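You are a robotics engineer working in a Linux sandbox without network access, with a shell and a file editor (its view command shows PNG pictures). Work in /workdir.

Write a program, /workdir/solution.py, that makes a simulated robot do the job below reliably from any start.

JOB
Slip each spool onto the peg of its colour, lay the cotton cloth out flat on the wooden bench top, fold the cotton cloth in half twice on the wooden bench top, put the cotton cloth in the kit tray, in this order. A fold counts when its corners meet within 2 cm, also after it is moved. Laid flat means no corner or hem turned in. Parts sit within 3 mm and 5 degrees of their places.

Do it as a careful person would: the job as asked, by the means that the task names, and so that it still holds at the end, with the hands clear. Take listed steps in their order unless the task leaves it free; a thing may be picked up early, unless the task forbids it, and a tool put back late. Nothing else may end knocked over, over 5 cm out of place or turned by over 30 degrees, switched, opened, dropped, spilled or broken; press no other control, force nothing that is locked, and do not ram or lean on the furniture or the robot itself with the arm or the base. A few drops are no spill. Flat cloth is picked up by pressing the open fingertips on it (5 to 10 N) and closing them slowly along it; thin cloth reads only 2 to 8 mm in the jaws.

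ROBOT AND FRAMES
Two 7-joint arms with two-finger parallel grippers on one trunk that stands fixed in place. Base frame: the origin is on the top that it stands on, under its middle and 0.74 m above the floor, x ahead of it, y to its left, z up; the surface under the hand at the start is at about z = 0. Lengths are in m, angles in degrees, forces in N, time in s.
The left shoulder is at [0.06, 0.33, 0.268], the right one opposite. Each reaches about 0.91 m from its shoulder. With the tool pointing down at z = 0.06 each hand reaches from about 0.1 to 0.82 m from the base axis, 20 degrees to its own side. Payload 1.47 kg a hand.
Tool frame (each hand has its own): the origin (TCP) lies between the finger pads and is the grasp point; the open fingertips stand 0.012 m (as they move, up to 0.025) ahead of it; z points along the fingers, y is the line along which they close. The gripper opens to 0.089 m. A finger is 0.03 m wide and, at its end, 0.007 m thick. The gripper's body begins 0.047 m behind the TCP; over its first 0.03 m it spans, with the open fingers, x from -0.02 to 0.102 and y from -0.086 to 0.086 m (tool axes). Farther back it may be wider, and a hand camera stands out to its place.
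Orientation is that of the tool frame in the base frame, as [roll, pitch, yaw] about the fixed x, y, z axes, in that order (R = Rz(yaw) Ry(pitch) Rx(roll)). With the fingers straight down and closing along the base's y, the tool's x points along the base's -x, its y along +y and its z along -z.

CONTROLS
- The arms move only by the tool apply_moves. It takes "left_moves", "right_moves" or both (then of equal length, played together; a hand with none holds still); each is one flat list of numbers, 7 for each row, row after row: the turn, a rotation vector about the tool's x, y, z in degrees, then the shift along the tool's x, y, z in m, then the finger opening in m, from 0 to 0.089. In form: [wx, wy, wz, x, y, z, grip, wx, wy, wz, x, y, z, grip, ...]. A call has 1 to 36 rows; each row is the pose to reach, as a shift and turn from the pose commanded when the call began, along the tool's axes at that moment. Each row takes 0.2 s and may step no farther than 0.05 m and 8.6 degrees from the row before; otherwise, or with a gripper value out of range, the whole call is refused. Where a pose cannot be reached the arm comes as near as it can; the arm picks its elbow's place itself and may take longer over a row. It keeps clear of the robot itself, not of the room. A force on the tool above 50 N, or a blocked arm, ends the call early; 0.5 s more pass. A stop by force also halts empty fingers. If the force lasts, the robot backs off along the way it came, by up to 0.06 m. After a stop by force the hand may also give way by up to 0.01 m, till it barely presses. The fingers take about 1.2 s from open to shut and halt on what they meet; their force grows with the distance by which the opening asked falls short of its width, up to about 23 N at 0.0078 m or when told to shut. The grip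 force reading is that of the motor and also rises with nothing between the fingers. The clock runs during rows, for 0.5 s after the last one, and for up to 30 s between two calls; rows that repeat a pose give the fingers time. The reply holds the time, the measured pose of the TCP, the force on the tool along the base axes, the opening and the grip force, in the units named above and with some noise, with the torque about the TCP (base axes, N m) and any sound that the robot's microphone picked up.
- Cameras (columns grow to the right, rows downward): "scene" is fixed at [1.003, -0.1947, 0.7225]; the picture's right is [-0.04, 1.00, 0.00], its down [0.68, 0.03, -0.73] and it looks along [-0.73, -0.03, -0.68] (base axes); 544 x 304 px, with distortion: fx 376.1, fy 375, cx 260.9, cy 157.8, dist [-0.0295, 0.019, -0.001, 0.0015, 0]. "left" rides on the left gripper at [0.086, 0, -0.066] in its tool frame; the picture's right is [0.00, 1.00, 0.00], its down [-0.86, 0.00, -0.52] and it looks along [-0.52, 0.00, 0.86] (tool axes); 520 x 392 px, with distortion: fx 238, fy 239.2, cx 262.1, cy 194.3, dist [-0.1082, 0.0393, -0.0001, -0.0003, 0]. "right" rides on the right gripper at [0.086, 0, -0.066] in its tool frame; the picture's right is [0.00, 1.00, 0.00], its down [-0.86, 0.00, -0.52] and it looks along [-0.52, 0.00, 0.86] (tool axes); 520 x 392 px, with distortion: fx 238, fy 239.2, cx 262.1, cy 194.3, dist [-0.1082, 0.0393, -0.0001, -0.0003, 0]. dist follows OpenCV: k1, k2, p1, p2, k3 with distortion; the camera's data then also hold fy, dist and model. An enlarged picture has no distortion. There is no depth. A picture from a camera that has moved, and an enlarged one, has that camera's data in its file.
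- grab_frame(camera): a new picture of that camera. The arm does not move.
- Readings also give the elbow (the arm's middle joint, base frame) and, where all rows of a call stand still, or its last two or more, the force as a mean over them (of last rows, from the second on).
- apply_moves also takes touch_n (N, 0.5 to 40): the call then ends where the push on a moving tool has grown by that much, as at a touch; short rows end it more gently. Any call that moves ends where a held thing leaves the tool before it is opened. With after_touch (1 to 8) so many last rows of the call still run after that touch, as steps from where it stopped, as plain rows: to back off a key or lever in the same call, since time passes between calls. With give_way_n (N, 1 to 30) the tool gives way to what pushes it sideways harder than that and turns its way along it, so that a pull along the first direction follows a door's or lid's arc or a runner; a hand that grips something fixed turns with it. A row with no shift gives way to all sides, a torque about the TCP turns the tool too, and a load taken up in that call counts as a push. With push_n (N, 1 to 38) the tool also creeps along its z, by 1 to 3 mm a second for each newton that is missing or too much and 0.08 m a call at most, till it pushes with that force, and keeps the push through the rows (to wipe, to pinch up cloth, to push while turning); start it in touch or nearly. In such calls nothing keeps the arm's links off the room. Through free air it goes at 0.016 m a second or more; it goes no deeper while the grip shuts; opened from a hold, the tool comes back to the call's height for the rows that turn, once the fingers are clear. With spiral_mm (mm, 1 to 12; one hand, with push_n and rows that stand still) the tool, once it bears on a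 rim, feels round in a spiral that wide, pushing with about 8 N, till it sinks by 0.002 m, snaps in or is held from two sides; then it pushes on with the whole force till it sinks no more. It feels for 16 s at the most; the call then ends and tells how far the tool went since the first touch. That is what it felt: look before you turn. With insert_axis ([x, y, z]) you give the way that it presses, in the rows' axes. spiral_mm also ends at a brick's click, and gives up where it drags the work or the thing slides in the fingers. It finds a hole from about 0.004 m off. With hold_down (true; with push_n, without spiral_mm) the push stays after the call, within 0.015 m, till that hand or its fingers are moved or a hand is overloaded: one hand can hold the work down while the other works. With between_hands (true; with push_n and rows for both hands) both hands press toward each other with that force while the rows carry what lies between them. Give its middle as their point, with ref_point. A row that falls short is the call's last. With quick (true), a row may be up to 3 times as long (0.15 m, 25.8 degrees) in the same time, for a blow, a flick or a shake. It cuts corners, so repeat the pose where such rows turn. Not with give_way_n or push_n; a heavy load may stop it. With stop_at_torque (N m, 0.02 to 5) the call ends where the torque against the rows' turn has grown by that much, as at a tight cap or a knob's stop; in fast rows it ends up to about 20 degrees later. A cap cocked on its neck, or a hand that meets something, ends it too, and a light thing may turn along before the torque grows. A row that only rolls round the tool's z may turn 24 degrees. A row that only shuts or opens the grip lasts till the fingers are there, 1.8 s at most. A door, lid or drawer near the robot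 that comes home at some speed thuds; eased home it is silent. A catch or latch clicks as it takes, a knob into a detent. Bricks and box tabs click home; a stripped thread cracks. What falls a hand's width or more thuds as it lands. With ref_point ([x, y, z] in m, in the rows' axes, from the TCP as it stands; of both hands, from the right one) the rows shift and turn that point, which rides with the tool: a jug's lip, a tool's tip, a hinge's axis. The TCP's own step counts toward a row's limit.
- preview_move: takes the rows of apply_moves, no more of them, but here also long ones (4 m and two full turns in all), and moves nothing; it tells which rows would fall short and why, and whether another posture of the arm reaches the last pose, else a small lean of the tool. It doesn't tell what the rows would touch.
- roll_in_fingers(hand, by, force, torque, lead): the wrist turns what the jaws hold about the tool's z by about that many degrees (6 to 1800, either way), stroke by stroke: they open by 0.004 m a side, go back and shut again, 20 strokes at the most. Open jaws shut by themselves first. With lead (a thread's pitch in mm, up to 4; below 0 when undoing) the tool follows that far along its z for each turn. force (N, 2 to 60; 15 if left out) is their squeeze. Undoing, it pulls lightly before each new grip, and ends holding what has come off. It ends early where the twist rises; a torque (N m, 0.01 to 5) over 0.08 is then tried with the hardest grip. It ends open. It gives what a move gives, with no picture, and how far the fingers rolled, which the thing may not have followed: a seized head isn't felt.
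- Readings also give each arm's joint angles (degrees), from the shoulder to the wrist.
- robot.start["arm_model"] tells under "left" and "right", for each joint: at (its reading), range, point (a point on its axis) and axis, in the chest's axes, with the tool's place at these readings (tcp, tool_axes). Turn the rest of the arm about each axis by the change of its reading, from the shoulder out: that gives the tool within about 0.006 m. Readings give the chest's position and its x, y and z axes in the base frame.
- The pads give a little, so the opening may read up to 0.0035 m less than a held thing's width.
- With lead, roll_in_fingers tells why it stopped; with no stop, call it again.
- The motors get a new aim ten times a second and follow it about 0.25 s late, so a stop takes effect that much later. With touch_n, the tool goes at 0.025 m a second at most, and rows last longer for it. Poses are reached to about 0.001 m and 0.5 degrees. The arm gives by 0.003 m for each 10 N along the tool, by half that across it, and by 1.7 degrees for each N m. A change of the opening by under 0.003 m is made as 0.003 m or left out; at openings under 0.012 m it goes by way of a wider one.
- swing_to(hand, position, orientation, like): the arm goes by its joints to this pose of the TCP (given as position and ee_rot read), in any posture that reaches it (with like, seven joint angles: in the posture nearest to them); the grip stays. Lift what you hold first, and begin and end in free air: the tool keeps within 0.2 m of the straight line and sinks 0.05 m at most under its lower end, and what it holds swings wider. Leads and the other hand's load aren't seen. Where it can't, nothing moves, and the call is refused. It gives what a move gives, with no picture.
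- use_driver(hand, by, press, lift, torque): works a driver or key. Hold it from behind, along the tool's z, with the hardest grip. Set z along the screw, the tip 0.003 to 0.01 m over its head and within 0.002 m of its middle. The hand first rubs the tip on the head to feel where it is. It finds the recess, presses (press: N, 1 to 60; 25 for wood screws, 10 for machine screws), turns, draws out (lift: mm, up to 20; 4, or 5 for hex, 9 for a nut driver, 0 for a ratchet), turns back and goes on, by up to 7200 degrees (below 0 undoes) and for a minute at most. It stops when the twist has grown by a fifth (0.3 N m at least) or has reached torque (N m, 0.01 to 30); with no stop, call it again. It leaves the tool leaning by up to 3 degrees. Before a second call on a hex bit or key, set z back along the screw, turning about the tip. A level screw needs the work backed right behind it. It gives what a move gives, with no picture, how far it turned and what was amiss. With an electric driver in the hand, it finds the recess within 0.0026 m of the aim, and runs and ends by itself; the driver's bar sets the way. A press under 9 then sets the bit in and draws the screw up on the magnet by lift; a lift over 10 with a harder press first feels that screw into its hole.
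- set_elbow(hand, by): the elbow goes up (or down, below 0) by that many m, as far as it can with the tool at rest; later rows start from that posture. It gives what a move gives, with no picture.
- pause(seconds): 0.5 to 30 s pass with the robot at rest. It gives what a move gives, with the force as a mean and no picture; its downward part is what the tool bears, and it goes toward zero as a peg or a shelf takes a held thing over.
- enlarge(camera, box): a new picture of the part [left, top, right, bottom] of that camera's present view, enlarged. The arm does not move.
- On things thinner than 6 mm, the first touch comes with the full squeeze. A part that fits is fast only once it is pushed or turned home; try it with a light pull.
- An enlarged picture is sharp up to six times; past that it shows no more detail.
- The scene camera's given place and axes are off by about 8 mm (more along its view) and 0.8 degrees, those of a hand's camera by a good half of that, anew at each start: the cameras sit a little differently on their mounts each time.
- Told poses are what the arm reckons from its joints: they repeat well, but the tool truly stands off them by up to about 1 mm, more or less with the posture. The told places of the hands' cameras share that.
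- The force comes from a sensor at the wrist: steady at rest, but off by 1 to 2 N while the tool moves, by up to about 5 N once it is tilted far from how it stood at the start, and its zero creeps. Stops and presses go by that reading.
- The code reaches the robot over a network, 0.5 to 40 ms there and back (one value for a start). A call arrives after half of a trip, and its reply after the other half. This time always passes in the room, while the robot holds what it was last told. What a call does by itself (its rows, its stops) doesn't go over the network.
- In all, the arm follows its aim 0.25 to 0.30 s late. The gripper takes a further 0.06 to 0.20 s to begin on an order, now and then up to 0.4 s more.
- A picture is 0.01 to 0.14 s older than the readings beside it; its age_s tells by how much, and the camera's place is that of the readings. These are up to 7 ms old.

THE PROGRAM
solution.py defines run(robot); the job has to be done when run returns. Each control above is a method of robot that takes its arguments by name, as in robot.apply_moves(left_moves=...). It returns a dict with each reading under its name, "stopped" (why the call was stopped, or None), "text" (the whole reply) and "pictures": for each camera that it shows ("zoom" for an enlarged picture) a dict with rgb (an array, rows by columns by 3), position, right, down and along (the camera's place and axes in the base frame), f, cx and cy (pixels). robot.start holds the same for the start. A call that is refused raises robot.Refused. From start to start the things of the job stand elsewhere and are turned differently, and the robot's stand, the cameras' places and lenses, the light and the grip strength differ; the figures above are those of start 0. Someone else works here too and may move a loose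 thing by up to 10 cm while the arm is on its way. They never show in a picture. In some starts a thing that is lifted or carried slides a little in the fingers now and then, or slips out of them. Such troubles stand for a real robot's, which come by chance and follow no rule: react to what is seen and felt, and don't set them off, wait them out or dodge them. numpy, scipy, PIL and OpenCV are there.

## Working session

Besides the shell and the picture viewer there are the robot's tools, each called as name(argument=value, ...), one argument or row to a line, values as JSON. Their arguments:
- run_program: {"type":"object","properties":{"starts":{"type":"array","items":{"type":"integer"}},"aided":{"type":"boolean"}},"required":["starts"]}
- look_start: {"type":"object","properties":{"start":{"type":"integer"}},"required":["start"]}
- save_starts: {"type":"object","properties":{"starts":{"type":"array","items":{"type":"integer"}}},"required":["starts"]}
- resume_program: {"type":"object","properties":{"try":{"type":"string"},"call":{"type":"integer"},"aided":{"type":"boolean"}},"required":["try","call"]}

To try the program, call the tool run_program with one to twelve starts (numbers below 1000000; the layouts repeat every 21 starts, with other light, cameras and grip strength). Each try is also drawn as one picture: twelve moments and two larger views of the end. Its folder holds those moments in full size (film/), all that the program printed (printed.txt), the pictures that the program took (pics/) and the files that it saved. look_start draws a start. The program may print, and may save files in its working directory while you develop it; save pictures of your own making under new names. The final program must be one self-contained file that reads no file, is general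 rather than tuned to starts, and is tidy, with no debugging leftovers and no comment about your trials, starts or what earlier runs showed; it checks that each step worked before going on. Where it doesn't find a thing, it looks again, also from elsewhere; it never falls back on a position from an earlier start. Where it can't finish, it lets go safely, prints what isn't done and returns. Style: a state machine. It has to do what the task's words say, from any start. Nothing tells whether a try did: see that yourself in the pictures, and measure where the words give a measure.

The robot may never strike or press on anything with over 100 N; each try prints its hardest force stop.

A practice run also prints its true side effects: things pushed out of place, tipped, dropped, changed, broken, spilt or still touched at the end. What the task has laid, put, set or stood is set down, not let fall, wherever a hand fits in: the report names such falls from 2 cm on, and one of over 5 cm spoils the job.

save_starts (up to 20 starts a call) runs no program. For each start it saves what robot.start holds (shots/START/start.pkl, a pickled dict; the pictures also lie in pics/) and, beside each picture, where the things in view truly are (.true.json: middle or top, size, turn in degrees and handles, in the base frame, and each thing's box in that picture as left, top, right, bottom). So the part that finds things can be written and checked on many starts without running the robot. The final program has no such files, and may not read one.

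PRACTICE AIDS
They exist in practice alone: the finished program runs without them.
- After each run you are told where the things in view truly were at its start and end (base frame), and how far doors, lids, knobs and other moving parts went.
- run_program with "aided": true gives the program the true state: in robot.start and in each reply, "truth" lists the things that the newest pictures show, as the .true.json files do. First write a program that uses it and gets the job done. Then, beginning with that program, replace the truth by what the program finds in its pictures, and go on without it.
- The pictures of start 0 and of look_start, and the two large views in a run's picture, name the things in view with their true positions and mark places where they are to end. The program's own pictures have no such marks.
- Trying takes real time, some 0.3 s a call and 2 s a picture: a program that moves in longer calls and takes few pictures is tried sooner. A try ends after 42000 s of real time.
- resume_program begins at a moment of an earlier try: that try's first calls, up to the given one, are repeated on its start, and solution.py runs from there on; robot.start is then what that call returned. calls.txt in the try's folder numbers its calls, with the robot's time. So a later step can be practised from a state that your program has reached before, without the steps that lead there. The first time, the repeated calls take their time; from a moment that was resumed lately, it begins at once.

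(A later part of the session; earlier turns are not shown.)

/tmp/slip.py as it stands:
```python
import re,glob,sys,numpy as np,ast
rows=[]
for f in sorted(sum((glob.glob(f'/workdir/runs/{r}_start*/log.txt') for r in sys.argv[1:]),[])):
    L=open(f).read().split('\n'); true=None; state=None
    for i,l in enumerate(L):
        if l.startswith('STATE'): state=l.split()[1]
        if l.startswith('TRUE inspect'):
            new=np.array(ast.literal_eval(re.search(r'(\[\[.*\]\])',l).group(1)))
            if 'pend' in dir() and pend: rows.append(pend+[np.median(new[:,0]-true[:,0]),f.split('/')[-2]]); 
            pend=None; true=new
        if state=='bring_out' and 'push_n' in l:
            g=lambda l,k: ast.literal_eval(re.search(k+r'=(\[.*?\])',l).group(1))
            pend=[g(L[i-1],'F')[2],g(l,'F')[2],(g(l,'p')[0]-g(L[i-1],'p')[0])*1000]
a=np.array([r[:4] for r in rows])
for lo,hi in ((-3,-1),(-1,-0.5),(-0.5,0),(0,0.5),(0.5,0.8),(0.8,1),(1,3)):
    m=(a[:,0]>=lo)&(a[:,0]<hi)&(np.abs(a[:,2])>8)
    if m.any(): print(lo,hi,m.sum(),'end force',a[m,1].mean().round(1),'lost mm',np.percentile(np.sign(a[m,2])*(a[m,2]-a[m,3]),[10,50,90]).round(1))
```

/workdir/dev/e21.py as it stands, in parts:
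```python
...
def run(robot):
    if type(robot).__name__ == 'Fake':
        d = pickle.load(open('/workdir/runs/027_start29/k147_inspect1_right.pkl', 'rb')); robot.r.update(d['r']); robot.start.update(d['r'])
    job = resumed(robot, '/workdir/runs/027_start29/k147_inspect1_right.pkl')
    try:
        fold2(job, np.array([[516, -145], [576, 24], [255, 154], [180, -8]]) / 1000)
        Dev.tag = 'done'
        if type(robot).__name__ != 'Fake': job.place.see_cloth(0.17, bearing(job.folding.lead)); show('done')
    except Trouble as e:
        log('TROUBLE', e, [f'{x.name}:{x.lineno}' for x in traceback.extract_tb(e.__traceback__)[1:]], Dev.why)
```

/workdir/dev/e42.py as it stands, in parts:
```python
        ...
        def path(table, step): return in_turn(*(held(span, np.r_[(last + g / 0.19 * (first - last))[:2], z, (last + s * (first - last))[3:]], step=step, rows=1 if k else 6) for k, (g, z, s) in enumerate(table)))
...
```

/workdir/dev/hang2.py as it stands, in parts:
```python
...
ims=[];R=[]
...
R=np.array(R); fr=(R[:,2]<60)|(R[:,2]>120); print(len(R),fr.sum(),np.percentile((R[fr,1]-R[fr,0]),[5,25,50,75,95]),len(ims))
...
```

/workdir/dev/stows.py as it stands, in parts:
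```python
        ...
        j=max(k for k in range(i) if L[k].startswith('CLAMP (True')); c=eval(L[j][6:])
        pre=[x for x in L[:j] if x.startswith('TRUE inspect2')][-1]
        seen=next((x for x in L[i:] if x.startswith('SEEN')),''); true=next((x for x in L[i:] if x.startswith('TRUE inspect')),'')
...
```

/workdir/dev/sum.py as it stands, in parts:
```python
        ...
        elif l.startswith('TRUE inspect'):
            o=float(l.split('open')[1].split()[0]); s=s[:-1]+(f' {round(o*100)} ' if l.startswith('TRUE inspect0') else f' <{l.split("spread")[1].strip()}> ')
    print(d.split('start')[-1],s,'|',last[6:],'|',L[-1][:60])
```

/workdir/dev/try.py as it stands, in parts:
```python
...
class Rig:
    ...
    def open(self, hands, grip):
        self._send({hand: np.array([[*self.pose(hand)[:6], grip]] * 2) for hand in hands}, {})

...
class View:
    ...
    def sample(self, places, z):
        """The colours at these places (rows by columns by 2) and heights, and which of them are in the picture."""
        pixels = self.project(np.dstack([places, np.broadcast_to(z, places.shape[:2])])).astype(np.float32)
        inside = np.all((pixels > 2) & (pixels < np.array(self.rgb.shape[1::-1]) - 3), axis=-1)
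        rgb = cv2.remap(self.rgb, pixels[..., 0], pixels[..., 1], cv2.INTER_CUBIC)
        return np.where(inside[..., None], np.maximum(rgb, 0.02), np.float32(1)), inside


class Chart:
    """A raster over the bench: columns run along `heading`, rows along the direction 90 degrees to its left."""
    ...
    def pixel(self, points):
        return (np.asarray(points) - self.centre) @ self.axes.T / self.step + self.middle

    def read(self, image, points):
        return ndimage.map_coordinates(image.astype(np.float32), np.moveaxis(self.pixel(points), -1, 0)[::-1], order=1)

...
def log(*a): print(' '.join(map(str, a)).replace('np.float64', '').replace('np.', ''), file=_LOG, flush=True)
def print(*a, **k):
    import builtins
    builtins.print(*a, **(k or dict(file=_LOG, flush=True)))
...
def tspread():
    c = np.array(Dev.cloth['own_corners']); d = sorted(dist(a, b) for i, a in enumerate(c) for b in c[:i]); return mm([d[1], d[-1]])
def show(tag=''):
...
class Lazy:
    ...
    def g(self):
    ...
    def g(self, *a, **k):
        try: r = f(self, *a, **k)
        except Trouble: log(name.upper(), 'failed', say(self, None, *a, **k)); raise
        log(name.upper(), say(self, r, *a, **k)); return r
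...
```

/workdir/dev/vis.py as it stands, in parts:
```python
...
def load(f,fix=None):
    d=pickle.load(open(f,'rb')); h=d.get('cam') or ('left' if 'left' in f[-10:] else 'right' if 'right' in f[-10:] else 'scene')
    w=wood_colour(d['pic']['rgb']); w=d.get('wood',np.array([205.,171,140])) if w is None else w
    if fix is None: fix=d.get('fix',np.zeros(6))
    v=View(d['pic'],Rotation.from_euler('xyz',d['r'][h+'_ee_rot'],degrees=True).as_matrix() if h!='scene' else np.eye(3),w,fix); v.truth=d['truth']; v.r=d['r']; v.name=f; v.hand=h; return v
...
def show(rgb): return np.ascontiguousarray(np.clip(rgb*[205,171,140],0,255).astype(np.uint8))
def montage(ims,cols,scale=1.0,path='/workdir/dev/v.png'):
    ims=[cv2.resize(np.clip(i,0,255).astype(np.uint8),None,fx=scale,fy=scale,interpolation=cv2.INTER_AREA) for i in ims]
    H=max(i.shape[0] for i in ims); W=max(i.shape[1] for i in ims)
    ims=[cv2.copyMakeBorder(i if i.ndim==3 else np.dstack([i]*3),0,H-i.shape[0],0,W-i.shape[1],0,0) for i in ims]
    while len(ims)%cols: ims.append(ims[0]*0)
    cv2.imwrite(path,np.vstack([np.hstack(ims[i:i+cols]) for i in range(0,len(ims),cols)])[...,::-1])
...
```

run_program(
  starts=[152,168,171,155,156,157,158,160,162,163,164,165],
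  aided=true,
)

```text
start 152: the program ran to its end; ended at 675 s after 340 calls; force stops 0; side effects: none; picture: runs/049_start152/film.png
truly, at the start (base frame, m): twine spool middle [0.446, 0.281, 0.027], turned -173.0 degrees; twine spool middle [0.423, 0.378, 0.027], turned -173.0 degrees; twine spool middle [0.316, 0.273, 0.027], turned -173.0 degrees; twine spool middle [0.328, 0.376, 0.027], turned -173.0 degrees; cotton cloth middle [0.253, -0.3, 0.022], its own corners [[0.219, -0.426, 0.018], [0.294, -0.336, 0.008], [0.326, -0.326, 0.008], [0.195, -0.239, 0.001]], 23% lying open; wooden bench top top [0.218, 0.23, 0.0], turned 90.0 degrees; kit tray top [0.379, 0.331, 0.006], turned 7.0 degrees; kit tray middle [0.375, 0.362, 0.025], turned 7.0 degrees
truly, at the end (base frame, m): twine spool middle [0.27, 0.479, 0.027], turned -130.0 degrees; twine spool middle [0.33, 0.485, 0.027], turned -151.0 degrees; twine spool middle [0.389, 0.492, 0.027], turned -138.0 degrees; twine spool middle [0.449, 0.499, 0.027], turned -159.0 degrees; cotton cloth middle [0.368, 0.334, 0.01], its own corners [[0.276, 0.406, 0.012], [0.28, 0.405, 0.018], [0.276, 0.398, 0.018], [0.28, 0.411, 0.007]], 25% lying open; wooden bench top top [0.218, 0.23, 0.0], turned 90.0 degrees; kit tray top [0.378, 0.331, 0.006], turned 7.0 degrees; kit tray middle [0.375, 0.363, 0.025], turned 7.0 degrees

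start 168: the program ran to its end; ended at 677 s after 361 calls; force stops 0; side effects: none; picture: runs/049_start168/film.png
truly, at the start (base frame, m): twine spool middle [0.4, 0.128, 0.027], turned -14.0 degrees; twine spool middle [0.386, 0.028, 0.027], turned -14.0 degrees; twine spool middle [0.524, 0.087, 0.027], turned -14.0 degrees; twine spool middle [0.476, -0.004, 0.027], turned -14.0 degrees; cotton cloth middle [0.205, -0.63, 0.023], its own corners [[0.118, -0.717, 0.009], [0.224, -0.697, 0.001], [0.267, -0.711, 0.032], [0.175, -0.555, 0.001]], 27% lying open; kit tray top [0.444, 0.057, 0.006], turned 166.0 degrees; kit tray middle [0.437, 0.026, 0.025], turned 166.0 degrees
truly, at the end (base frame, m): twine spool middle [0.494, -0.12, 0.027], turned -29.0 degrees; twine spool middle [0.436, -0.106, 0.027], turned -20.0 degrees; twine spool middle [0.378, -0.092, 0.027], turned -38.0 degrees; twine spool middle [0.319, -0.077, 0.027], turned -33.0 degrees; cotton cloth middle [0.427, 0.068, 0.011], its own corners [[0.377, 0.158, 0.012], [0.382, 0.166, 0.009], [0.379, 0.165, 0.008], [0.383, 0.17, 0.007]], 23% lying open; wooden bench top top [0.217, -0.12, 0.0], turned 90.0 degrees; kit tray top [0.444, 0.056, 0.006], turned 166.0 degrees; kit tray middle [0.437, 0.025, 0.025], turned 166.0 degrees

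start 171: the program ran to its end; ended at 648 s after 340 calls; force stops 0; side effects: none; picture: runs/049_start171/film.png
truly, at the start (base frame, m): twine spool middle [0.243, 0.301, 0.027], turned 67.0 degrees; twine spool middle [0.339, 0.271, 0.027], turned 67.0 degrees; twine spool middle [0.303, 0.417, 0.027], turned 67.0 degrees; twine spool middle [0.385, 0.354, 0.027], turned 67.0 degrees; cotton cloth middle [0.315, -0.363, 0.024], its own corners [[0.258, -0.474, 0.001], [0.327, -0.406, 0.024], [0.368, -0.386, 0.001], [0.221, -0.314, 0.001]], 21% lying open; wooden bench top top [0.218, 0.18, 0.0], turned 90.0 degrees; kit tray top [0.32, 0.333, 0.006], turned -113.0 degrees; kit tray middle [0.349, 0.321, 0.025], turned -113.0 degrees
truly, at the end (base frame, m): twine spool middle [0.502, 0.352, 0.027], turned 78.0 degrees; twine spool middle [0.478, 0.297, 0.027], turned 74.0 degrees; twine spool middle [0.455, 0.242, 0.027], turned 34.0 degrees; twine spool middle [0.431, 0.187, 0.027], turned 42.0 degrees; cotton cloth middle [0.312, 0.344, 0.009], its own corners [[0.271, 0.452, 0.007], [0.264, 0.452, 0.007], [0.269, 0.45, 0.016], [0.281, 0.436, 0.022]], 26% lying open; wooden bench top top [0.218, 0.18, 0.0], turned 90.0 degrees; kit tray top [0.321, 0.332, 0.006], turned -113.0 degrees; kit tray middle [0.35, 0.32, 0.025], turned -113.0 degrees

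start 155: the program ran to its end; ended at 453 s after 247 calls; force stops 0; side effects: none; picture: runs/049_start155/film.png
truly, at the start (base frame, m): twine spool middle [0.391, 0.236, 0.027], turned 158.0 degrees; twine spool middle [0.418, 0.333, 0.027], turned 158.0 degrees; twine spool middle [0.274, 0.293, 0.027], turned 158.0 degrees; twine spool middle [0.334, 0.377, 0.027], turned 158.0 degrees; cotton cloth middle [0.264, -0.358, 0.026], its own corners [[0.221, -0.457, 0.001], [0.3, -0.385, 0.001], [0.396, -0.385, 0.001], [0.187, -0.276, 0.001]], 27% lying open; wooden bench top top [0.218, 0.18, 0.0], turned 90.0 degrees; kit tray top [0.357, 0.313, 0.006], turned -22.0 degrees; kit tray middle [0.368, 0.342, 0.025], turned -22.0 degrees
truly, at the end (base frame, m): twine spool middle [0.336, 0.497, 0.027], turned -156.0 degrees; twine spool middle [0.391, 0.473, 0.027], turned -179.0 degrees; twine spool middle [0.446, 0.451, 0.027], turned -176.0 degrees; twine spool middle [0.502, 0.428, 0.027], turned 161.0 degrees; cotton cloth middle [0.347, 0.325, 0.01], its own corners [[0.298, 0.431, 0.009], [0.301, 0.432, 0.007], [0.294, 0.428, 0.01], [0.298, 0.429, 0.01]], 25% lying open; wooden bench top top [0.218, 0.18, 0.0], turned 90.0 degrees; kit tray top [0.358, 0.316, 0.006], turned -22.0 degrees; kit tray middle [0.37, 0.345, 0.025], turned -22.0 degrees

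start 156: the program ran to its end; ended at 403 s after 219 calls; force stops 0; side effects: none; picture: runs/049_start156/film.png
truly, at the start (base frame, m): twine spool middle [0.312, 0.392, 0.027], turned 31.0 degrees; twine spool middle [0.372, 0.311, 0.027], turned 31.0 degrees; twine spool middle [0.428, 0.451, 0.027], turned 31.0 degrees; twine spool middle [0.459, 0.352, 0.027], turned 31.0 degrees; cotton cloth middle [0.264, -0.359, 0.02], its own corners [[0.218, -0.48, 0.011], [0.309, -0.404, 0.001], [0.345, -0.398, 0.018], [0.201, -0.288, 0.001]], 28% lying open; wooden bench top top [0.218, 0.18, 0.0], turned 90.0 degrees; kit tray top [0.394, 0.373, 0.006], turned -149.0 degrees; kit tray middle [0.41, 0.346, 0.025], turned -149.0 degrees
truly, at the end (base frame, m): twine spool middle [0.556, 0.286, 0.027], turned 11.0 degrees; twine spool middle [0.505, 0.255, 0.027], turned 25.0 degrees; twine spool middle [0.454, 0.222, 0.027], turned -1.0 degrees; twine spool middle [0.403, 0.191, 0.027], turned 6.0 degrees; cotton cloth middle [0.383, 0.379, 0.009], its own corners [[0.271, 0.408, 0.008], [0.268, 0.406, 0.007], [0.269, 0.401, 0.009], [0.266, 0.401, 0.008]], 26% lying open; wooden bench top top [0.218, 0.18, 0.0], turned 90.0 degrees; kit tray top [0.396, 0.373, 0.006], turned -148.0 degrees; kit tray middle [0.412, 0.347, 0.025], turned -148.0 degrees

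start 157: the program ran to its end; ended at 404 s after 227 calls; force stops 0; side effects: none; picture: runs/049_start157/film.png
truly, at the start (base frame, m): twine spool middle [0.357, 0.366, 0.027], turned -21.0 degrees; twine spool middle [0.331, 0.269, 0.027], turned -21.0 degrees; twine spool middle [0.475, 0.311, 0.027], turned -21.0 degrees; twine spool middle [0.416, 0.226, 0.027], turned -21.0 degrees; cotton cloth middle [0.227, -0.374, 0.025], its own corners [[0.157, -0.471, 0.001], [0.246, -0.443, 0.018], [0.344, -0.434, 0.002], [0.171, -0.297, 0.001]], 24% lying open; wooden bench top top [0.218, 0.13, 0.0], turned 90.0 degrees; kit tray top [0.392, 0.29, 0.006], turned 159.0 degrees; kit tray middle [0.381, 0.261, 0.025], turned 159.0 degrees
truly, at the end (base frame, m): twine spool middle [0.415, 0.106, 0.027], turned -58.0 degrees; twine spool middle [0.359, 0.128, 0.027], turned -43.0 degrees; twine spool middle [0.303, 0.15, 0.027], turned -52.0 degrees; twine spool middle [0.247, 0.172, 0.027], turned -45.0 degrees; cotton cloth middle [0.364, 0.288, 0.01], its own corners [[0.319, 0.384, 0.015], [0.319, 0.384, 0.013], [0.32, 0.383, 0.013], [0.313, 0.384, 0.012]], 23% lying open; wooden bench top top [0.218, 0.13, 0.0], turned 90.0 degrees; kit tray top [0.388, 0.287, 0.006], turned 159.0 degrees; kit tray middle [0.377, 0.258, 0.025], turned 159.0 degrees

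start 158: the program ran to its end; ended at 533 s after 281 calls; force stops 0; side effects: none; picture: runs/049_start158/film.png
truly, at the start (base frame, m): twine spool middle [0.465, 0.252, 0.027], turned 161.0 degrees; twine spool middle [0.489, 0.35, 0.027], turned 161.0 degrees; twine spool middle [0.346, 0.304, 0.027], turned 161.0 degrees; twine spool middle [0.402, 0.391, 0.027], turned 161.0 degrees; cotton cloth middle [0.314, -0.249, 0.024], its own corners [[0.254, -0.363, 0.001], [0.33, -0.295, 0.026], [0.389, -0.289, 0.011], [0.25, -0.18, 0.001]], 22% lying open; wooden bench top top [0.218, 0.23, 0.0], turned 90.0 degrees; kit tray top [0.428, 0.327, 0.006], turned -19.0 degrees; kit tray middle [0.438, 0.357, 0.025], turned -19.0 degrees
truly, at the end (base frame, m): twine spool middle [0.395, 0.511, 0.027], turned -161.0 degrees; twine spool middle [0.452, 0.491, 0.027], turned -179.0 degrees; twine spool middle [0.509, 0.471, 0.027], turned -178.0 degrees; twine spool middle [0.565, 0.451, 0.027], turned 163.0 degrees; cotton cloth middle [0.411, 0.345, 0.011], its own corners [[0.366, 0.449, 0.011], [0.38, 0.446, 0.017], [0.368, 0.449, 0.009], [0.367, 0.45, 0.01]], 26% lying open; wooden bench top top [0.218, 0.23, 0.0], turned 90.0 degrees; kit tray top [0.428, 0.331, 0.006], turned -19.0 degrees; kit tray middle [0.438, 0.361, 0.025], turned -19.0 degrees

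start 160: the program ran to its end; ended at 412 s after 228 calls; force stops 0; side effects: none; picture: runs/049_start160/film.png
truly, at the start (base frame, m): twine spool middle [0.283, 0.325, 0.027], turned 45.0 degrees; twine spool middle [0.361, 0.262, 0.027], turned 45.0 degrees; twine spool middle [0.382, 0.41, 0.027], turned 45.0 degrees; twine spool middle [0.435, 0.322, 0.027], turned 45.0 degrees; cotton cloth middle [0.273, -0.382, 0.024], its own corners [[0.189, -0.459, 0.008], [0.281, -0.423, 0.001], [0.37, -0.452, 0.028], [0.225, -0.333, 0.001]], 25% lying open; wooden bench top top [0.218, 0.18, 0.0], turned 90.0 degrees; kit tray top [0.367, 0.326, 0.006], turned -135.0 degrees; kit tray middle [0.389, 0.304, 0.025], turned -135.0 degrees
truly, at the end (base frame, m): twine spool middle [0.543, 0.278, 0.027], turned 40.0 degrees; twine spool middle [0.501, 0.236, 0.027], turned 45.0 degrees; twine spool middle [0.458, 0.194, 0.027], turned 18.0 degrees; twine spool middle [0.415, 0.151, 0.027], turned 19.0 degrees; cotton cloth middle [0.356, 0.333, 0.008], its own corners [[0.344, 0.451, 0.008], [0.343, 0.452, 0.009], [0.342, 0.448, 0.007], [0.341, 0.451, 0.008]], 27% lying open; wooden bench top top [0.218, 0.18, 0.0], turned 90.0 degrees; kit tray top [0.367, 0.327, 0.006], turned -135.0 degrees; kit tray middle [0.389, 0.304, 0.025], turned -135.0 degrees

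start 162: the program ran to its end; ended at 797 s after 416 calls; force stops 0; side effects: none; picture: runs/049_start162/film.png
truly, at the start (base frame, m): twine spool middle [0.415, 0.229, 0.027], turned -158.0 degrees; twine spool middle [0.369, 0.318, 0.027], turned -158.0 degrees; twine spool middle [0.291, 0.19, 0.027], turned -158.0 degrees; twine spool middle [0.277, 0.292, 0.027], turned -158.0 degrees; cotton cloth middle [0.278, -0.383, 0.021], its own corners [[0.177, -0.444, 0.001], [0.288, -0.44, 0.003], [0.342, -0.483, 0.012], [0.278, -0.264, 0.001]], 23% lying open; kit tray top [0.338, 0.261, 0.006], turned 22.0 degrees; kit tray middle [0.326, 0.29, 0.025], turned 22.0 degrees
truly, at the end (base frame, m): twine spool middle [0.196, 0.379, 0.027], turned -123.0 degrees; twine spool middle [0.252, 0.4, 0.027], turned -137.0 degrees; twine spool middle [0.308, 0.423, 0.027], turned -108.0 degrees; twine spool middle [0.363, 0.445, 0.027], turned -129.0 degrees; cotton cloth middle [0.35, 0.273, 0.012], its own corners [[0.406, 0.369, 0.011], [0.403, 0.368, 0.012], [0.401, 0.366, 0.007], [0.409, 0.365, 0.007]], 23% lying open; wooden bench top top [0.168, 0.13, 0.0], turned 90.0 degrees; kit tray top [0.338, 0.264, 0.006], turned 22.0 degrees; kit tray middle [0.326, 0.293, 0.025], turned 22.0 degrees

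start 163: the program ran to its end; ended at 444 s after 239 calls; force stops 0; side effects: none; picture: runs/049_start163/film.png
truly, at the start (base frame, m): twine spool middle [0.522, 0.371, 0.027], turned -109.0 degrees; twine spool middle [0.424, 0.394, 0.027], turned -109.0 degrees; twine spool middle [0.469, 0.251, 0.027], turned -109.0 degrees; twine spool middle [0.383, 0.308, 0.027], turned -109.0 degrees; cotton cloth middle [0.28, -0.369, 0.024], its own corners [[0.223, -0.485, 0.004], [0.303, -0.405, 0.005], [0.37, -0.404, 0.027], [0.203, -0.293, 0.001]], 26% lying open; wooden bench top top [0.217, 0.18, 0.0], turned 90.0 degrees; kit tray top [0.447, 0.334, 0.006], turned 71.0 degrees; kit tray middle [0.417, 0.344, 0.025], turned 71.0 degrees
truly, at the end (base frame, m): twine spool middle [0.272, 0.298, 0.027], turned -122.0 degrees; twine spool middle [0.291, 0.355, 0.027], turned -113.0 degrees; twine spool middle [0.31, 0.411, 0.027], turned -80.0 degrees; twine spool middle [0.33, 0.468, 0.027], turned -77.0 degrees; cotton cloth middle [0.44, 0.341, 0.009], its own corners [[0.385, 0.44, 0.011], [0.387, 0.443, 0.008], [0.386, 0.445, 0.007], [0.388, 0.448, 0.007]], 26% lying open; wooden bench top top [0.217, 0.18, 0.0], turned 90.0 degrees; kit tray top [0.45, 0.331, 0.006], turned 71.0 degrees; kit tray middle [0.421, 0.341, 0.025], turned 71.0 degrees

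start 164: the program ran to its end; ended at 583 s after 314 calls; force stops 0; side effects: none; picture: runs/049_start164/film.png
truly, at the start (base frame, m): twine spool middle [0.265, 0.216, 0.027], turned 92.0 degrees; twine spool middle [0.364, 0.23, 0.027], turned 92.0 degrees; twine spool middle [0.269, 0.346, 0.027], turned 92.0 degrees; twine spool middle [0.37, 0.326, 0.027], turned 92.0 degrees; cotton cloth middle [0.297, -0.401, 0.023], its own corners [[0.195, -0.486, 0.018], [0.284, -0.458, 0.036], [0.349, -0.481, 0.003], [0.255, -0.304, 0.001]], 23% lying open; wooden bench top top [0.218, 0.13, 0.0], turned 90.0 degrees; kit tray top [0.321, 0.279, 0.006], turned -88.0 degrees; kit tray middle [0.352, 0.28, 0.025], turned -88.0 degrees
truly, at the end (base frame, m): twine spool middle [0.476, 0.374, 0.027], turned 128.0 degrees; twine spool middle [0.479, 0.314, 0.027], turned 107.0 degrees; twine spool middle [0.48, 0.255, 0.027], turned 77.0 degrees; twine spool middle [0.482, 0.194, 0.027], turned 76.0 degrees; cotton cloth middle [0.304, 0.277, 0.009], its own corners [[0.222, 0.36, 0.007], [0.218, 0.362, 0.008], [0.226, 0.365, 0.008], [0.226, 0.363, 0.009]], 26% lying open; wooden bench top top [0.218, 0.13, 0.0], turned 90.0 degrees; kit tray top [0.321, 0.278, 0.006], turned -88.0 degrees; kit tray middle [0.352, 0.279, 0.025], turned -88.0 degrees

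start 165: the program ran to its end; ended at 402 s after 217 calls; force stops 0; side effects: none; picture: runs/049_start165/film.png
truly, at the start (base frame, m): twine spool middle [0.365, 0.255, 0.027], turned 91.0 degrees; twine spool middle [0.465, 0.266, 0.027], turned 91.0 degrees; twine spool middle [0.373, 0.385, 0.027], turned 91.0 degrees; twine spool middle [0.473, 0.361, 0.027], turned 91.0 degrees; cotton cloth middle [0.3, -0.35, 0.021], its own corners [[0.192, -0.432, 0.012], [0.308, -0.413, 0.025], [0.426, -0.452, 0.001], [0.263, -0.254, 0.001]], 30% lying open; wooden bench top top [0.218, 0.18, 0.0], turned 90.0 degrees; kit tray top [0.423, 0.316, 0.006], turned -89.0 degrees; kit tray middle [0.454, 0.316, 0.025], turned -89.0 degrees
truly, at the end (base frame, m): twine spool middle [0.58, 0.405, 0.027], turned 114.0 degrees; twine spool middle [0.58, 0.345, 0.027], turned 103.0 degrees; twine spool middle [0.582, 0.286, 0.027], turned 75.0 degrees; twine spool middle [0.582, 0.225, 0.027], turned 75.0 degrees; cotton cloth middle [0.412, 0.31, 0.009], its own corners [[0.333, 0.398, 0.009], [0.327, 0.395, 0.008], [0.328, 0.394, 0.007], [0.335, 0.394, 0.015]], 25% lying open; wooden bench top top [0.218, 0.18, 0.0], turned 90.0 degrees; kit tray top [0.422, 0.314, 0.006], turned -89.0 degrees; kit tray middle [0.454, 0.315, 0.025], turned -89.0 degrees
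```

```bash
cd /workdir; python3 dev/seq.py 049; grep -h "TROUBLE\|Not done" runs/049_start*/log.txt | cut -c1-200 | sort | uniq -c
```

```text
152 M M [82:0.23] L180(#2:1.0 H0.15,222) [103:0.38] h [116:0.4] L180(#2:1.0 H0.28,213) [138:0.55] L180(#2:1.7 H0.17,243) [159:0.4] L0(fresh0:1.6 H0.16,341) [179:0.42] L180(#0:1.5 H0.23,247) [200:0.49] L180(#0:2.3 H0.30,312) [220:0.82] h [234:0.98] sm [257:0.98] F1 [273:0.5/8] b [283:0.51/8] F2 [302:0.26/14] R [314:0.26/15] b [323:0.27/19] STOW [339:0.25/17] FIN t 672.4 real 2918 

155 M M [70:0.27] L0(#0:2.6 H0.29,288) [89:0.64] h [103:0.94] h [118:0.96] L0(#0:3.7 H0.30,341) [136:0.85] h [150:0.98] sm [173:0.98] F1 [185:0.49/7] b [194:0.53/8] F2 [212:0.26/11] R [223:0.26/12] b [232:0.26/17] STOW [246:0.25/9] FIN t 451.1 real 1914 

156 M M [74:0.28] d(0.0) [88:0.48] L0(#0:2.2 H0.29,338) [106:0.8] h [120:0.98] sm [143:1.0] F1 [155:0.5/4] b [164:0.51/5] F2 [182:0.25/7] R [193:0.27/7] b [202:0.26/16] STOW [218:0.26/9] FIN t 401.4 real 1716 

157 M M [82:0.24] L0(#0:2.2 H0.30,343) [100:0.77] h [114:1.0] sm [135:1.0] h [149:1.0] F1 [165:0.53/3] b [174:0.49/4] F2 [192:0.25/5] R [203:0.26/5] b [212:0.26/5] STOW [226:0.23/7] FIN t 401.5 real 1740 

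158 M M [71:0.22] d(0.04) [85:0.44] L0(#0:2.2 H0.22,299) [104:0.55] L180(#0:2.4 H0.29,244) [123:0.58] L180(#0:3.3 H0.25,345) [137:0.64] h [151:0.99] L180(#0:2.5 H0.28,311) [165:0.74] h [179:1.0] sm [202:1.0] F1 [218:0.51/10] b [227:0.52/10] F2 [246:0.25/15] R [257:0.27/17] b [266:0.26/20] STOW [280:0.26/16] FIN t 531.1 real 2516 

160 M M [72:0.25] d(0.02) [86:0.44] L180(#0:2.0 H0.31,329) [104:0.76] h [118:1.0] sm [137:1.0] F1 [153:0.51/8] b [162:0.5/12] F2 [180:0.26/11] R [191:0.26/11] b [200:0.26/11] STOW [227:0.27/5] FIN t 410.2 real 1803 

162 M M [77:0.23] L0(#0:0.9 H0.26,297) [96:0.42] L180(#0:1.3 H0.24,297) [115:0.39] L180(#0:2.4 H0.23,296) [134:0.34] L0(fresh0:2.2 H0.21,258) [153:0.27] L180(#0:2.1 H0.22,346) [171:0.3] h [187:0.31] L0(#0:1.6 H0.19,347) [206:0.3] !<the cloth slipped out of the fingers> [230:0.26] L180(fresh1:2.8 H0.30,289) [245:0.54] h [260:0.96] h [275:0.97] L0(#0:3.7 H0.27,347) [293:0.8] h [308:1.0] sm [335:1.0] F1 [351:0.5/6] b [361:0.5/7] F2 [377:0.26/9] R [389:0.26/9] b [398:0.26/18] STOW [414:0.23/8] FIN t 795.6 real 3165 

163 M M [75:0.26] L0(#0:1.8 H0.28,305) [94:0.61] h [108:0.81] L0(#0:3.5 H0.28,328) [126:0.82] h [140:1.0] sm [163:1.0] F1 [175:0.51/4] b [184:0.52/4] F2 [202:0.27/4] R [213:0.26/4] b [222:0.27/11] STOW [238:0.26/9] FIN t 442.5 real 1931 

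164 M M [75:0.23] d(0.1) [89:0.45] L180(#0:2.4 H0.29,294) [109:0.7] h [123:0.91] L0(#0:3.9 H0.28,330) [141:0.83] h [155:1.0] sm [179:1.0] L0(#0:1.4 H0.27,321) [197:0.82] h [211:1.0] sm [233:1.0] F1 [249:0.53/5] b [258:0.52/5] F2 [276:0.27/11] R [287:0.27/9] b [296:0.27/9] STOW [313:0.26/9] FIN t 579.4 real 2422 

165 M M [73:0.3] L0(#0:2.5 H0.29,333) [91:0.77] h [105:1.0] h [119:1.0] sm [139:1.0] F1 [155:0.51/12] b [164:0.49/20] F2 [182:0.26/11] R [193:0.26/10] b [202:0.26/12] STOW [216:0.25/11] FIN t 400.1 real 1736 

168 M M [79:0.27] d(0.57) [91:0.49] !<the fingers did not get hold of the cloth> [119:0.5] !<the fingers did not get hold of the cloth> [146:0.49] L180(#4:1.6 H0.17,336) [164:0.41] L0(fresh0:2.8 H0.14,237) [187:0.39] L180(#0:1.6 H0.30,288) [206:0.65] h [220:0.91] L0(#0:3.5 H0.28,321) [238:0.78] h [253:1.0] sm [278:1.0] F1 [294:0.52/14] b [303:0.5/14] F2 [321:0.26/8] R [335:0.26/8] b [344:0.27/16] STOW [360:0.23/14] FIN t 674.5 real 2797 

171 M M [73:0.21] L180(#3:0.8 H0.10,310) [92:0.3] L180(#0:2.0 H0.28,259) [111:0.67] L0(#0:1.9 H0.28,254) [130:0.61] L0(fresh0:1.6 H0.23,241) [149:0.46] L180(#0:1.1 H0.30,257) [168:0.66] L180(#0:2.6 H0.28,310) [187:0.71] h [201:1.0] L180(#0:1.6 H0.28,320) [219:0.76] h [233:1.0] sm [253:1.0] h [268:1.0] F1 [280:0.51/4] b [289:0.51/6] F2 [307:0.26/13] R [318:0.26/13] b [327:0.27/24] STOW [339:0.26/28] FIN t 646.7 real 2845 

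      1 TROUBLE the cloth slipped out of the fingers ['spread:2009', 'spread:1498', '<genexpr>:1498', 'g:2161', 'lay_by:1560', '_carry3:2197', '_carry2:2187', 'carry:1371'] arms(23, 23)-21
      1 TROUBLE the fingers did not get hold of the cloth ['spread:2009', 'spread:1498', '<genexpr>:1498', 'g:2161', 'lay_by:1551', 'g:2161', 'pinch:1366'] IKl[316,-287,34][68,-15,0,125,0,65,0]
      1 TROUBLE the fingers did not get hold of the cloth ['spread:2009', 'spread:1498', '<genexpr>:1498', 'g:2161', 'lay_by:1551', 'g:2161', 'pinch:1366'] IKl[317,-287,34][67,-15,0,125,0,65,0]
```

```bash
cd /workdir; python3 /tmp/slip.py 049; python3 dev/chain.py 049; python3 dev/stows.py 049
```

```text
049_152 diag 499/499 z[3,1,3,5] | F1 r(7,-3) f(5,0) | F2 x(-4,1,5) y(3,1,4) | R x(4,-1,-7) y(-2,-2,-3) | S x(-4,0,-4) y(-5,-6,-13)
049_155 diag 505/496 z[2,1,1,1] | F1 r(7,2) f(7,-1) | F2 x(6,4,11) y(1,-1,-1) | R x(-6,-5,-12) y(-3,0,-1) | S x(-3,-7,-3) y(-1,-4,-3)
049_156 diag 501/507 z[1,1,1,1] | F1 r(3,-1) f(1,-1) | F2 x(7,0,4) y(-2,-2,-1) | R x(0,-7,-6) y(-2,-1,-2) | S x(3,-2,1) y(2,-5,-5)
049_157 diag 503/506 z[1,1,1,1] | F1 r(-2,0) f(1,3) | F2 x(-5,-2,-2) y(2,0,-1) | R x(2,5,2) y(0,-1,1) | S x(6,7,6) y(0,-1,0)
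049_158 diag 505/493 z[1,1,1,6] | F1 r(7,2) f(9,-4) | F2 x(6,4,14) y(1,1,4) | R x(-6,-5,-14) y(-2,-2,-8) | S x(-1,-2,12) y(1,0,-3)
049_160 diag 501/503 z[1,1,5,6] | F1 r(-2,0) f(1,-3) | F2 x(-1,-2,-2) y(-1,3,7) | R x(0,2,1) y(0,-3,-7) | S x(2,-1,1) y(3,3,4)
049_162 diag 499/499 z[3,3,8,1] | F1 r(1,-1) f(5,0) | F2 x(0,5,2) y(-2,-4,-4) | R x(1,-3,-6) y(-1,2,1) | S x(-8,-3,-6) y(1,4,3)
049_163 diag 503/506 z[1,2,1,1] | F1 r(2,0) f(3,-2) | F2 x(1,-3,-1) y(-1,-2,-2) | R x(-2,2,0) y(1,2,2) | S x(-2,-1,-3) y(-3,-5,-8)
049_164 diag 501/506 z[1,1,4,1] | F1 r(0,-1) f(4,-3) | F2 x(6,2,7) y(-4,4,-6) | R x(4,6,-1) y(-6,-3,2) | S x(-4,4,4) y(2,5,3)
049_165 diag 503/496 z[1,12,1,6] | F1 r(-5,-3) f(-2,1) | F2 x(-3,-8,-10) y(-3,1,5) | R x(3,8,9) y(2,0,-3) | S x(-1,5,7) y(1,4,0)
049_168 diag 501/495 z[1,10,5,1] | F1 r(10,-3) f(6,3) | F2 x(6,0,1) y(-5,-2,-4) | R x(-7,0,-4) y(4,1,5) | S x(-4,-1,-6) y(-5,-4,-12)
049_171 diag 500/499 z[6,1,1,14] | F1 r(2,-1) f(3,-2) | F2 x(-1,0,0) y(1,1,8) | R x(1,0,-2) y(0,-1,-6) | S x(-7,-2,10) y(0,-2,-16)
049_152 top 15 -> 27 ends [-76, -76, 98, 101] len 175 w [41, 35] F [6, 8, 7] [-133,4,-34] [148,-3,24] preC [-2, -3, 0, -7] 
049_155 top 14 -> 34 ends [-78, -58, 98, 106] len 170 w [36, 32] F [8, 10, 10] [-162,-13,-32] [118,9,22] preC [-3, -9, -2, -4] 
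049_156 top 14 -> 22 ends [-83, -83, 97, 98] len 180 w [33, 33] F [6, 9, 8] [-109,24,-39] [126,13,54] preC [-4, -3, -5, -4] 
049_157 top 17 -> 23 ends [-72, -67, 87, 91] len 159 w [32, 32] F [6, 11, 9] [-158,-15,-44] [122,7,23] preC [-6, -4, -3, -1] 
049_158 top 16 -> 27 ends [-72, -70, 103, 111] len 178 w [30, 30] F [7, 11, 12] [-160,-12,-33] [120,8,23] preC [-1, -14, -3, -5] 
049_160 top 16 -> 18 ends [-84, -76, 98, 105] len 182 w [32, 32] F [8, 11, 7] [-178,-29,-37] [102,15,19] preC [-1, -2, 0, -1] 
049_162 top 16 -> 29 ends [-80, -76, 85, 94] len 167 w [35, 38] F [8, 10, 9] [-107,-18,-58] [124,-28,42] preC [0, -2, -5, 0] 
049_163 top 15 -> 21 ends [-80, -80, 99, 99] len 179 w [36, 36] F [5, 8, 7] [-160,-16,-44] [121,7,23] preC [-10, -4, -1, -4] 
049_164 top 14 -> 19 ends [-86, -73, 98, 103] len 180 w [32, 36] F [6, 10, 9] [-139,1,-46] [142,-1,24] preC [0, 3, -3, -3] 
049_165 top 17 -> 20 ends [-84, -76, 96, 103] len 179 w [30, 30] F [4, 8, 10] [-139,0,-46] [141,-1,24] preC [-6, -2, -2, -12] 
049_168 top 26 -> 37 ends [-68, -62, 92, 98] len 160 w [36, 31] F [7, 11, 12] [-154,-11,-45] [126,6,24] preC [-5, -4, 2, -1] 
049_171 top 14 -> 23 ends [-79, -77, 98, 101] len 178 w [36, 36] F [7, 8, 6] [-163,-14,-31] [117,9,22] preC [0, 3, -5, -14] 
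```

```bash
cd /workdir/dev; cat > /tmp/z.py <<'E'
import sys; sys.path.insert(0,'/workdir/dev')
from vis import *
run=sys.argv[1]; ims=[]
for s in sys.argv[2:]:
    fs=sorted(glob.glob(f'/workdir/runs/{run}_start{s}/k*_inspect*_right.pkl')+glob.glob(f'/workdir/runs/{run}_start{s}/k*_inspect*_left.pkl'))
    # first picture of each inspect
    groups=[]
    for f in fs:
        k=int(os.path.basename(f)[1:4])
        if groups and k-groups[-1][0]<=1: continue
        groups.append((k,f))
    sel=[g for g in groups if 'inspect0' in g[1]][-1:]+[g for g in groups if 'inspect1' in g[1]][-1:]+[g for g in groups if 'inspect2' in g[1]][-4:]
    last=[t for t in load(sel[-1][1]).truth if 'own_corners' in t][0]; C=np.array(last['own_corners']); worst=np.linalg.norm(C-np.median(C,0),axis=1).argmax()
    for k,f in sel:
        v=load(f); c=[t for t in v.truth if 'own_corners' in t][0]; C=np.array(c['own_corners'])
        ch=Chart(C[worst,:2],0.05,0.05/110,-90); im=show(v.sample(ch.points,0.008)[0])[::-1].copy()
        for i,p in enumerate(C):
            q=ch.pixel(p[:2]); q=(int(q[0]),int(im.shape[0]-1-q[1])); cv2.circle(im,q,2,(255,0,0) if i==worst else (0,160,0),-1)
        cv2.putText(im,f"{s}:{k} c{worst} z{round(C[worst,2]*1000)}",(3,13),0,0.45,(0,0,0),1); ims.append(im)
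montage(ims,6,1)
E
python3 /tmp/z.py 049 171 152 158 168
```

```text
(no output)
```

View /workdir/dev/v.png

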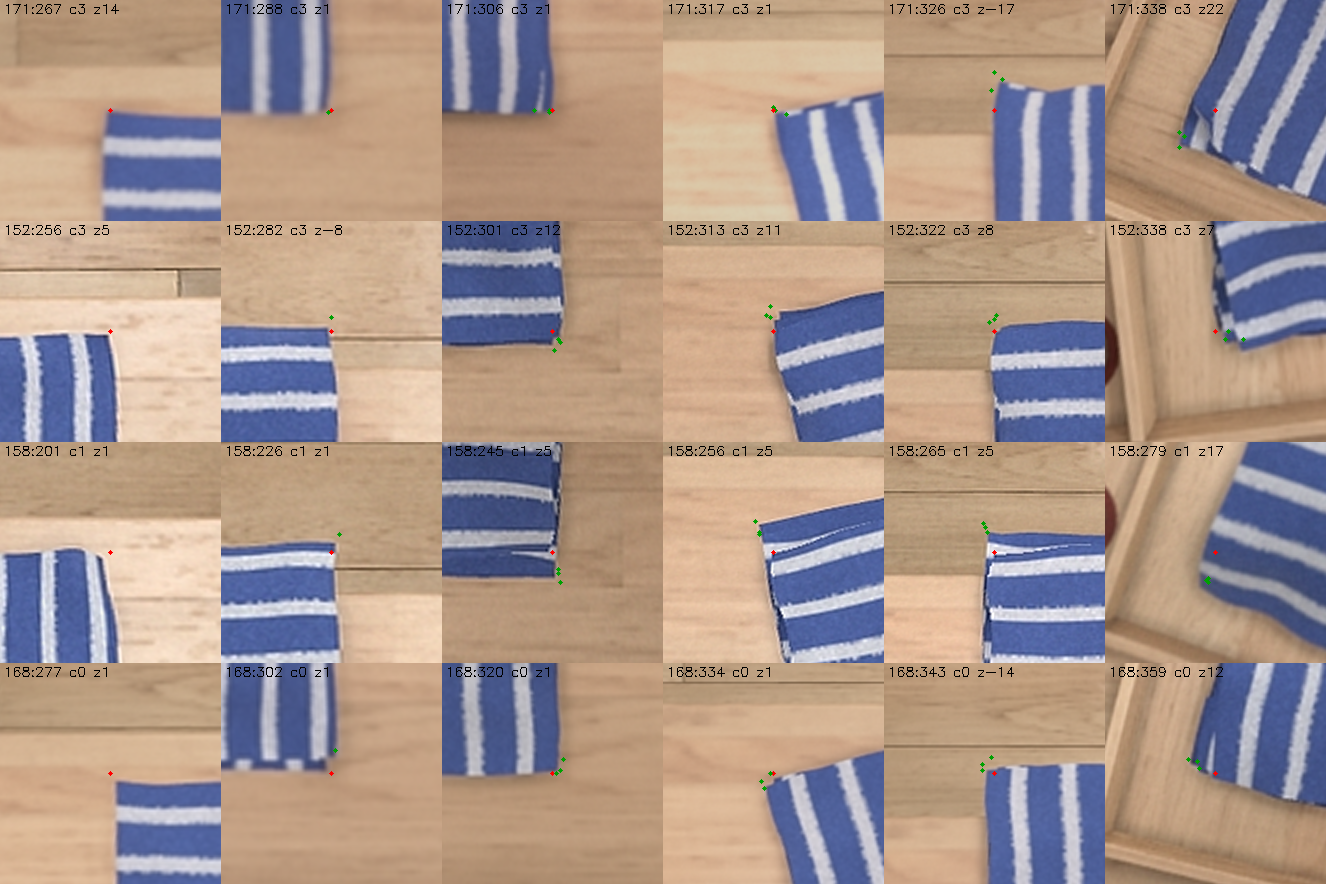

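```bash
cd /workdir; cat > /tmp/fin.py <<'E'
import re,glob,sys,numpy as np,ast
np.set_printoptions(linewidth=220)
rows=[]
for f in sorted(sum((glob.glob(f'/workdir/runs/{r}_start*/log.txt') for r in sys.argv[1:]),[])):
    L=open(f).read().split('\n'); state=None; hist=[]; front=None; last=None
    for l in L:
        if l.startswith('FRONT'): front=float(l.split()[1])*1000
        if l.startswith('STATE') and l.split()[1]!='inspect': state=l.split()[1]
        if l.startswith('STOW ('): last=l
        if l.startswith('TRUE inspect'): hist.append((state,np.array(ast.literal_eval(re.search(r'(\[\[.*\]\])',l).group(1)),float)))
    if not hist or hist[-1][0]!='stow': continue
    F=hist[-1][1]; B=hist[-2][1]; R=[c for s,c in hist if s=='turn_round'][-1]; F2=[c for s,c in hist if s=='fold_twice'][-1]
    order=np.argsort(R[:,2]+F2[:,2])
    sp=lambda C,n=3: max(np.linalg.norm((a-b)[:n]) for a in C for b in C)
    yaw=ast.literal_eval(last[5:])[2][0]
    rows.append((round(sp(F)),round(sp(F,2)),round(sp(R)),f.split('/')[-2].replace('_start','_'),'out',(B[order,0]-front).round().astype(int),'y',(B[order,1]-np.median(B[:,1])).round().astype(int),'z',B[order,2].astype(int),'fin dev',np.linalg.norm(F[order,:2]-np.median(F[:,:2],0),axis=1).round().astype(int),'z',F[order,2].astype(int),'side','R' if False else ''))
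for r in sorted(rows,key=lambda r:-r[0]): print(*r)
E
python3 /tmp/fin.py 043 044 045 049
```

```text
195 195 21 043_134 out [23 16 24  6] y [-2  0  0  4] z [-8  2  2  6] fin dev [  2   2   7 189] z [8 8 7 7] side 
28 25 22 043_137 out [21 28  8 10] y [ 5  1 -1 -1] z [-3 -5  3  4] fin dev [10 12 11 14] z [ 9  7 18 20] side 
28 23 13 049_171 out [13 22 30 27] y [ 0  1  0 -4] z [-17 -14   0   2] fin dev [19  1  6  1] z [22 16  7  7] side 
23 23 13 044_101 out [17 30 21 29] y [ 0  0  2 -3] z [-1 -2  0  4] fin dev [14  9  8  8] z [10  8  9  7] side 
19 19 20 044_63 out [21 14 23 33] y [ 5  2 -3 -2] z [-1  0 -1  4] fin dev [ 5 14  5  6] z [10 10 10  7] side 
19 17 10 045_151 out [13 24 24 24] y [ 7 -1  1 -1] z [-16  -7  -5   0] fin dev [13  2  4  2] z [19 11 10  7] side 
17 17 17 044_147 out [18 33 26 19] y [ 3 -3 -6  3] z [-1 -3  1  4] fin dev [ 7 10  5  5] z [10 10  8  8] side 
17 14 15 049_152 out [25 28 26 21] y [ 2 -1  0  0] z [ -7 -10  -3   8] fin dev [2 8 2 6] z [18 18 12  7] side 
16 16 19 044_134 out [22 32 21 17] y [ 0  0 -1  9] z [-2 -3  0  4] fin dev [ 2 10  4 10] z [10  7  9  7] side 
16 14 17 049_158 out [27 23 25 14] y [ 2  0  0 -4] z [-9  2  2  5] fin dev [ 2  1  0 13] z [11 10  9 17] side 
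15 15 18 043_127 out [18 25 20 11] y [ 0 -3  0  0] z [-4 -9  2  6] fin dev [ 1  5  1 10] z [13 12  7  7] side 
14 13 14 044_141 out [26 16 19 26] y [-3  3  3 -4] z [-3 -1 -1  7] fin dev [6 6 7 6] z [ 8 13 14 17] side 
14 14 16 045_314 out [26 22 23 13] y [-2  0  0  2] z [-5  0  1  4] fin dev [7 2 2 8] z [9 8 7 7] side 
14 13 8 049_168 out [22 23 29 26] y [-3  2 -2  2] z [-14  -1  -3   1] fin dev [8 2 2 5] z [12  9  8  7] side 
12 12 17 043_126 out [22 28 12 17] y [ 0 -6  2  0] z [-6 -1  2  1] fin dev [0 6 6 1] z [10  8  8  8] side 
12 11 9 043_133 out [26 19 22 26] y [ 2  2 -2 -4] z [-1 -1  0  0] fin dev [3 8 2 3] z [ 8 10  8  7] side 
11 11 17 043_128 out [21 25 11 19] y [0 0 0 0] z [-5 -6  3  7] fin dev [3 4 7 2] z [9 8 8 7] side 
11 11 11 043_138 out [18 26 17 20] y [-3  1  2 -1] z [-8 -5  3  4] fin dev [8 3 5 3] z [26 22 23 22] side 
11 8 10 049_165 out [16 22 26 26] y [ 0  4  0 -3] z [-10  -5  -7  -5] fin dev [5 4 4 3] z [15  9  8  7] side 
10 6 11 043_132 out [26 26 25 18] y [ 0 -1  1  0] z [-7 -1  0  2] fin dev [2 4 1 2] z [16  8  7  7] side 
10 9 10 044_142 out [21 29 21 27] y [ 2  0  0 -2] z [-3 -6 -4 -1] fin dev [3 7 2 2] z [9 8 9 7] side 
10 9 9 045_168 out [25 26 27 22] y [ 0 -1  0  2] z [-10  -3  -2   3] fin dev [3 2 2 7] z [10  9  9  7] side 
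9 7 10 043_131 out [24 21 26 22] y [ 1 -3  0  0] z [-8  2  3  6] fin dev [1 4 1 4] z [14  8  7  7] side 
9 6 9 044_136 out [22 24 26 24] y [ 0  0  1 -5] z [-11  -1  -1   7] fin dev [3 2 2 3] z [13 10 10  7] side 
9 8 11 044_139 out [22 24 26 30] y [ 2  2 -2 -4] z [-7 -8 -9  0] fin dev [3 3 3 5] z [ 9 10  8  7] side 
9 9 12 045_153 out [29 25 23 17] y [-1  1  2 -2] z [-5 -3  0  2] fin dev [6 1 1 3] z [11 12 10  9] side 
9 8 12 049_155 out [27 25 26 20] y [ 0 -2  0  2] z [-11  -2  -2   4] fin dev [4 1 1 4] z [10 10  9  7] side 
9 9 7 049_156 out [23 24 24 25] y [-1  0  1  0] z [-14 -13   1   2] fin dev [3 4 5 3] z [9 8 8 7] side 
9 9 4 049_163 out [18 24 27 24] y [0 0 0 0] z [-14  -7  -7  -5] fin dev [4 1 1 4] z [11  8  7  7] side 
9 9 9 049_164 out [25 31 28 25] y [ 0  0 -4  6] z [-1 -1  1  1] fin dev [2 6 3 3] z [9 8 7 8] side 
8 8 6 045_161 out [27 28 23 24] y [-2  0  1  0] z [-5 -5  1  2] fin dev [2 5 2 3] z [8 8 8 7] side 
8 8 9 049_162 out [21 26 26 24] y [-2 -1  1  1] z [-14  -8  -2   4] fin dev [4 5 2 2] z [ 7  7 11 12] side 
7 6 6 043_150 out [20 22 25 25] y [-2  2  0  0] z [-10 -10  -2  -3] fin dev [3 2 3 2] z [15 14 12 13] side 
7 7 11 044_137 out [24 23 28 27] y [ 3  2 -2 -3] z [-6 -5 -6  6] fin dev [2 2 6 1] z [10 10  8  7] side 
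7 7 5 049_157 out [21 26 23 24] y [ 0 -2  0  0] z [-9 -9 -9 -8] fin dev [0 6 0 1] z [15 12 13 13] side 
6 6 5 044_135 out [25 24 28 25] y [ 0  1 -2  0] z [-9  0 -1  5] fin dev [3 2 2 4] z [9 8 7 7] side 
6 5 11 044_143 out [19 28 27 19] y [ 2 -2  0  0] z [-4 -6 -5 -3] fin dev [3 2 2 2] z [18 16 17 18] side 
6 6 4 044_144 out [24 25 27 28] y [1 0 0 0] z [-5 -6 -6 -1] fin dev [4 2 3 1] z [8 9 8 7] side 
6 6 4 045_148 out [28 25 28 25] y [-1  1  1 -1] z [-3 -2 -1  2] fin dev [2 0 3 3] z [9 9 8 7] side 
6 6 8 045_159 out [21 24 27 27] y [ 2  4 -2 -2] z [-7 -7 -9 -2] fin dev [2 3 4 1] z [11 10 10  7] side 
5 5 5 045_166 out [25 26 26 24] y [0 4 0 0] z [-6 -5 -1  1] fin dev [1 3 1 2] z [9 8 7 7] side 
5 4 11 049_160 out [24 25 25 26] y [ 2  2 -2 -6] z [-6 -5 -5  2] fin dev [1 2 2 3] z [9 8 8 7] side 
4 4 7 043_140 out [22 26 19 24] y [ 0  2  0 -2] z [-3 -4  3  3] fin dev [1 2 2 0] z [10  9  8  7] side 
4 4 4 045_149 out [26 24 28 24] y [-3  1  0  0] z [-1  0  0  2] fin dev [1 0 4 2] z [9 8 7 7] side 
4 4 6 045_154 out [26 27 29 27] y [ 0  0 -4  0] z [-6 -5 -6 -3] fin dev [2 2 2 2] z [8 8 7 7] side 
```

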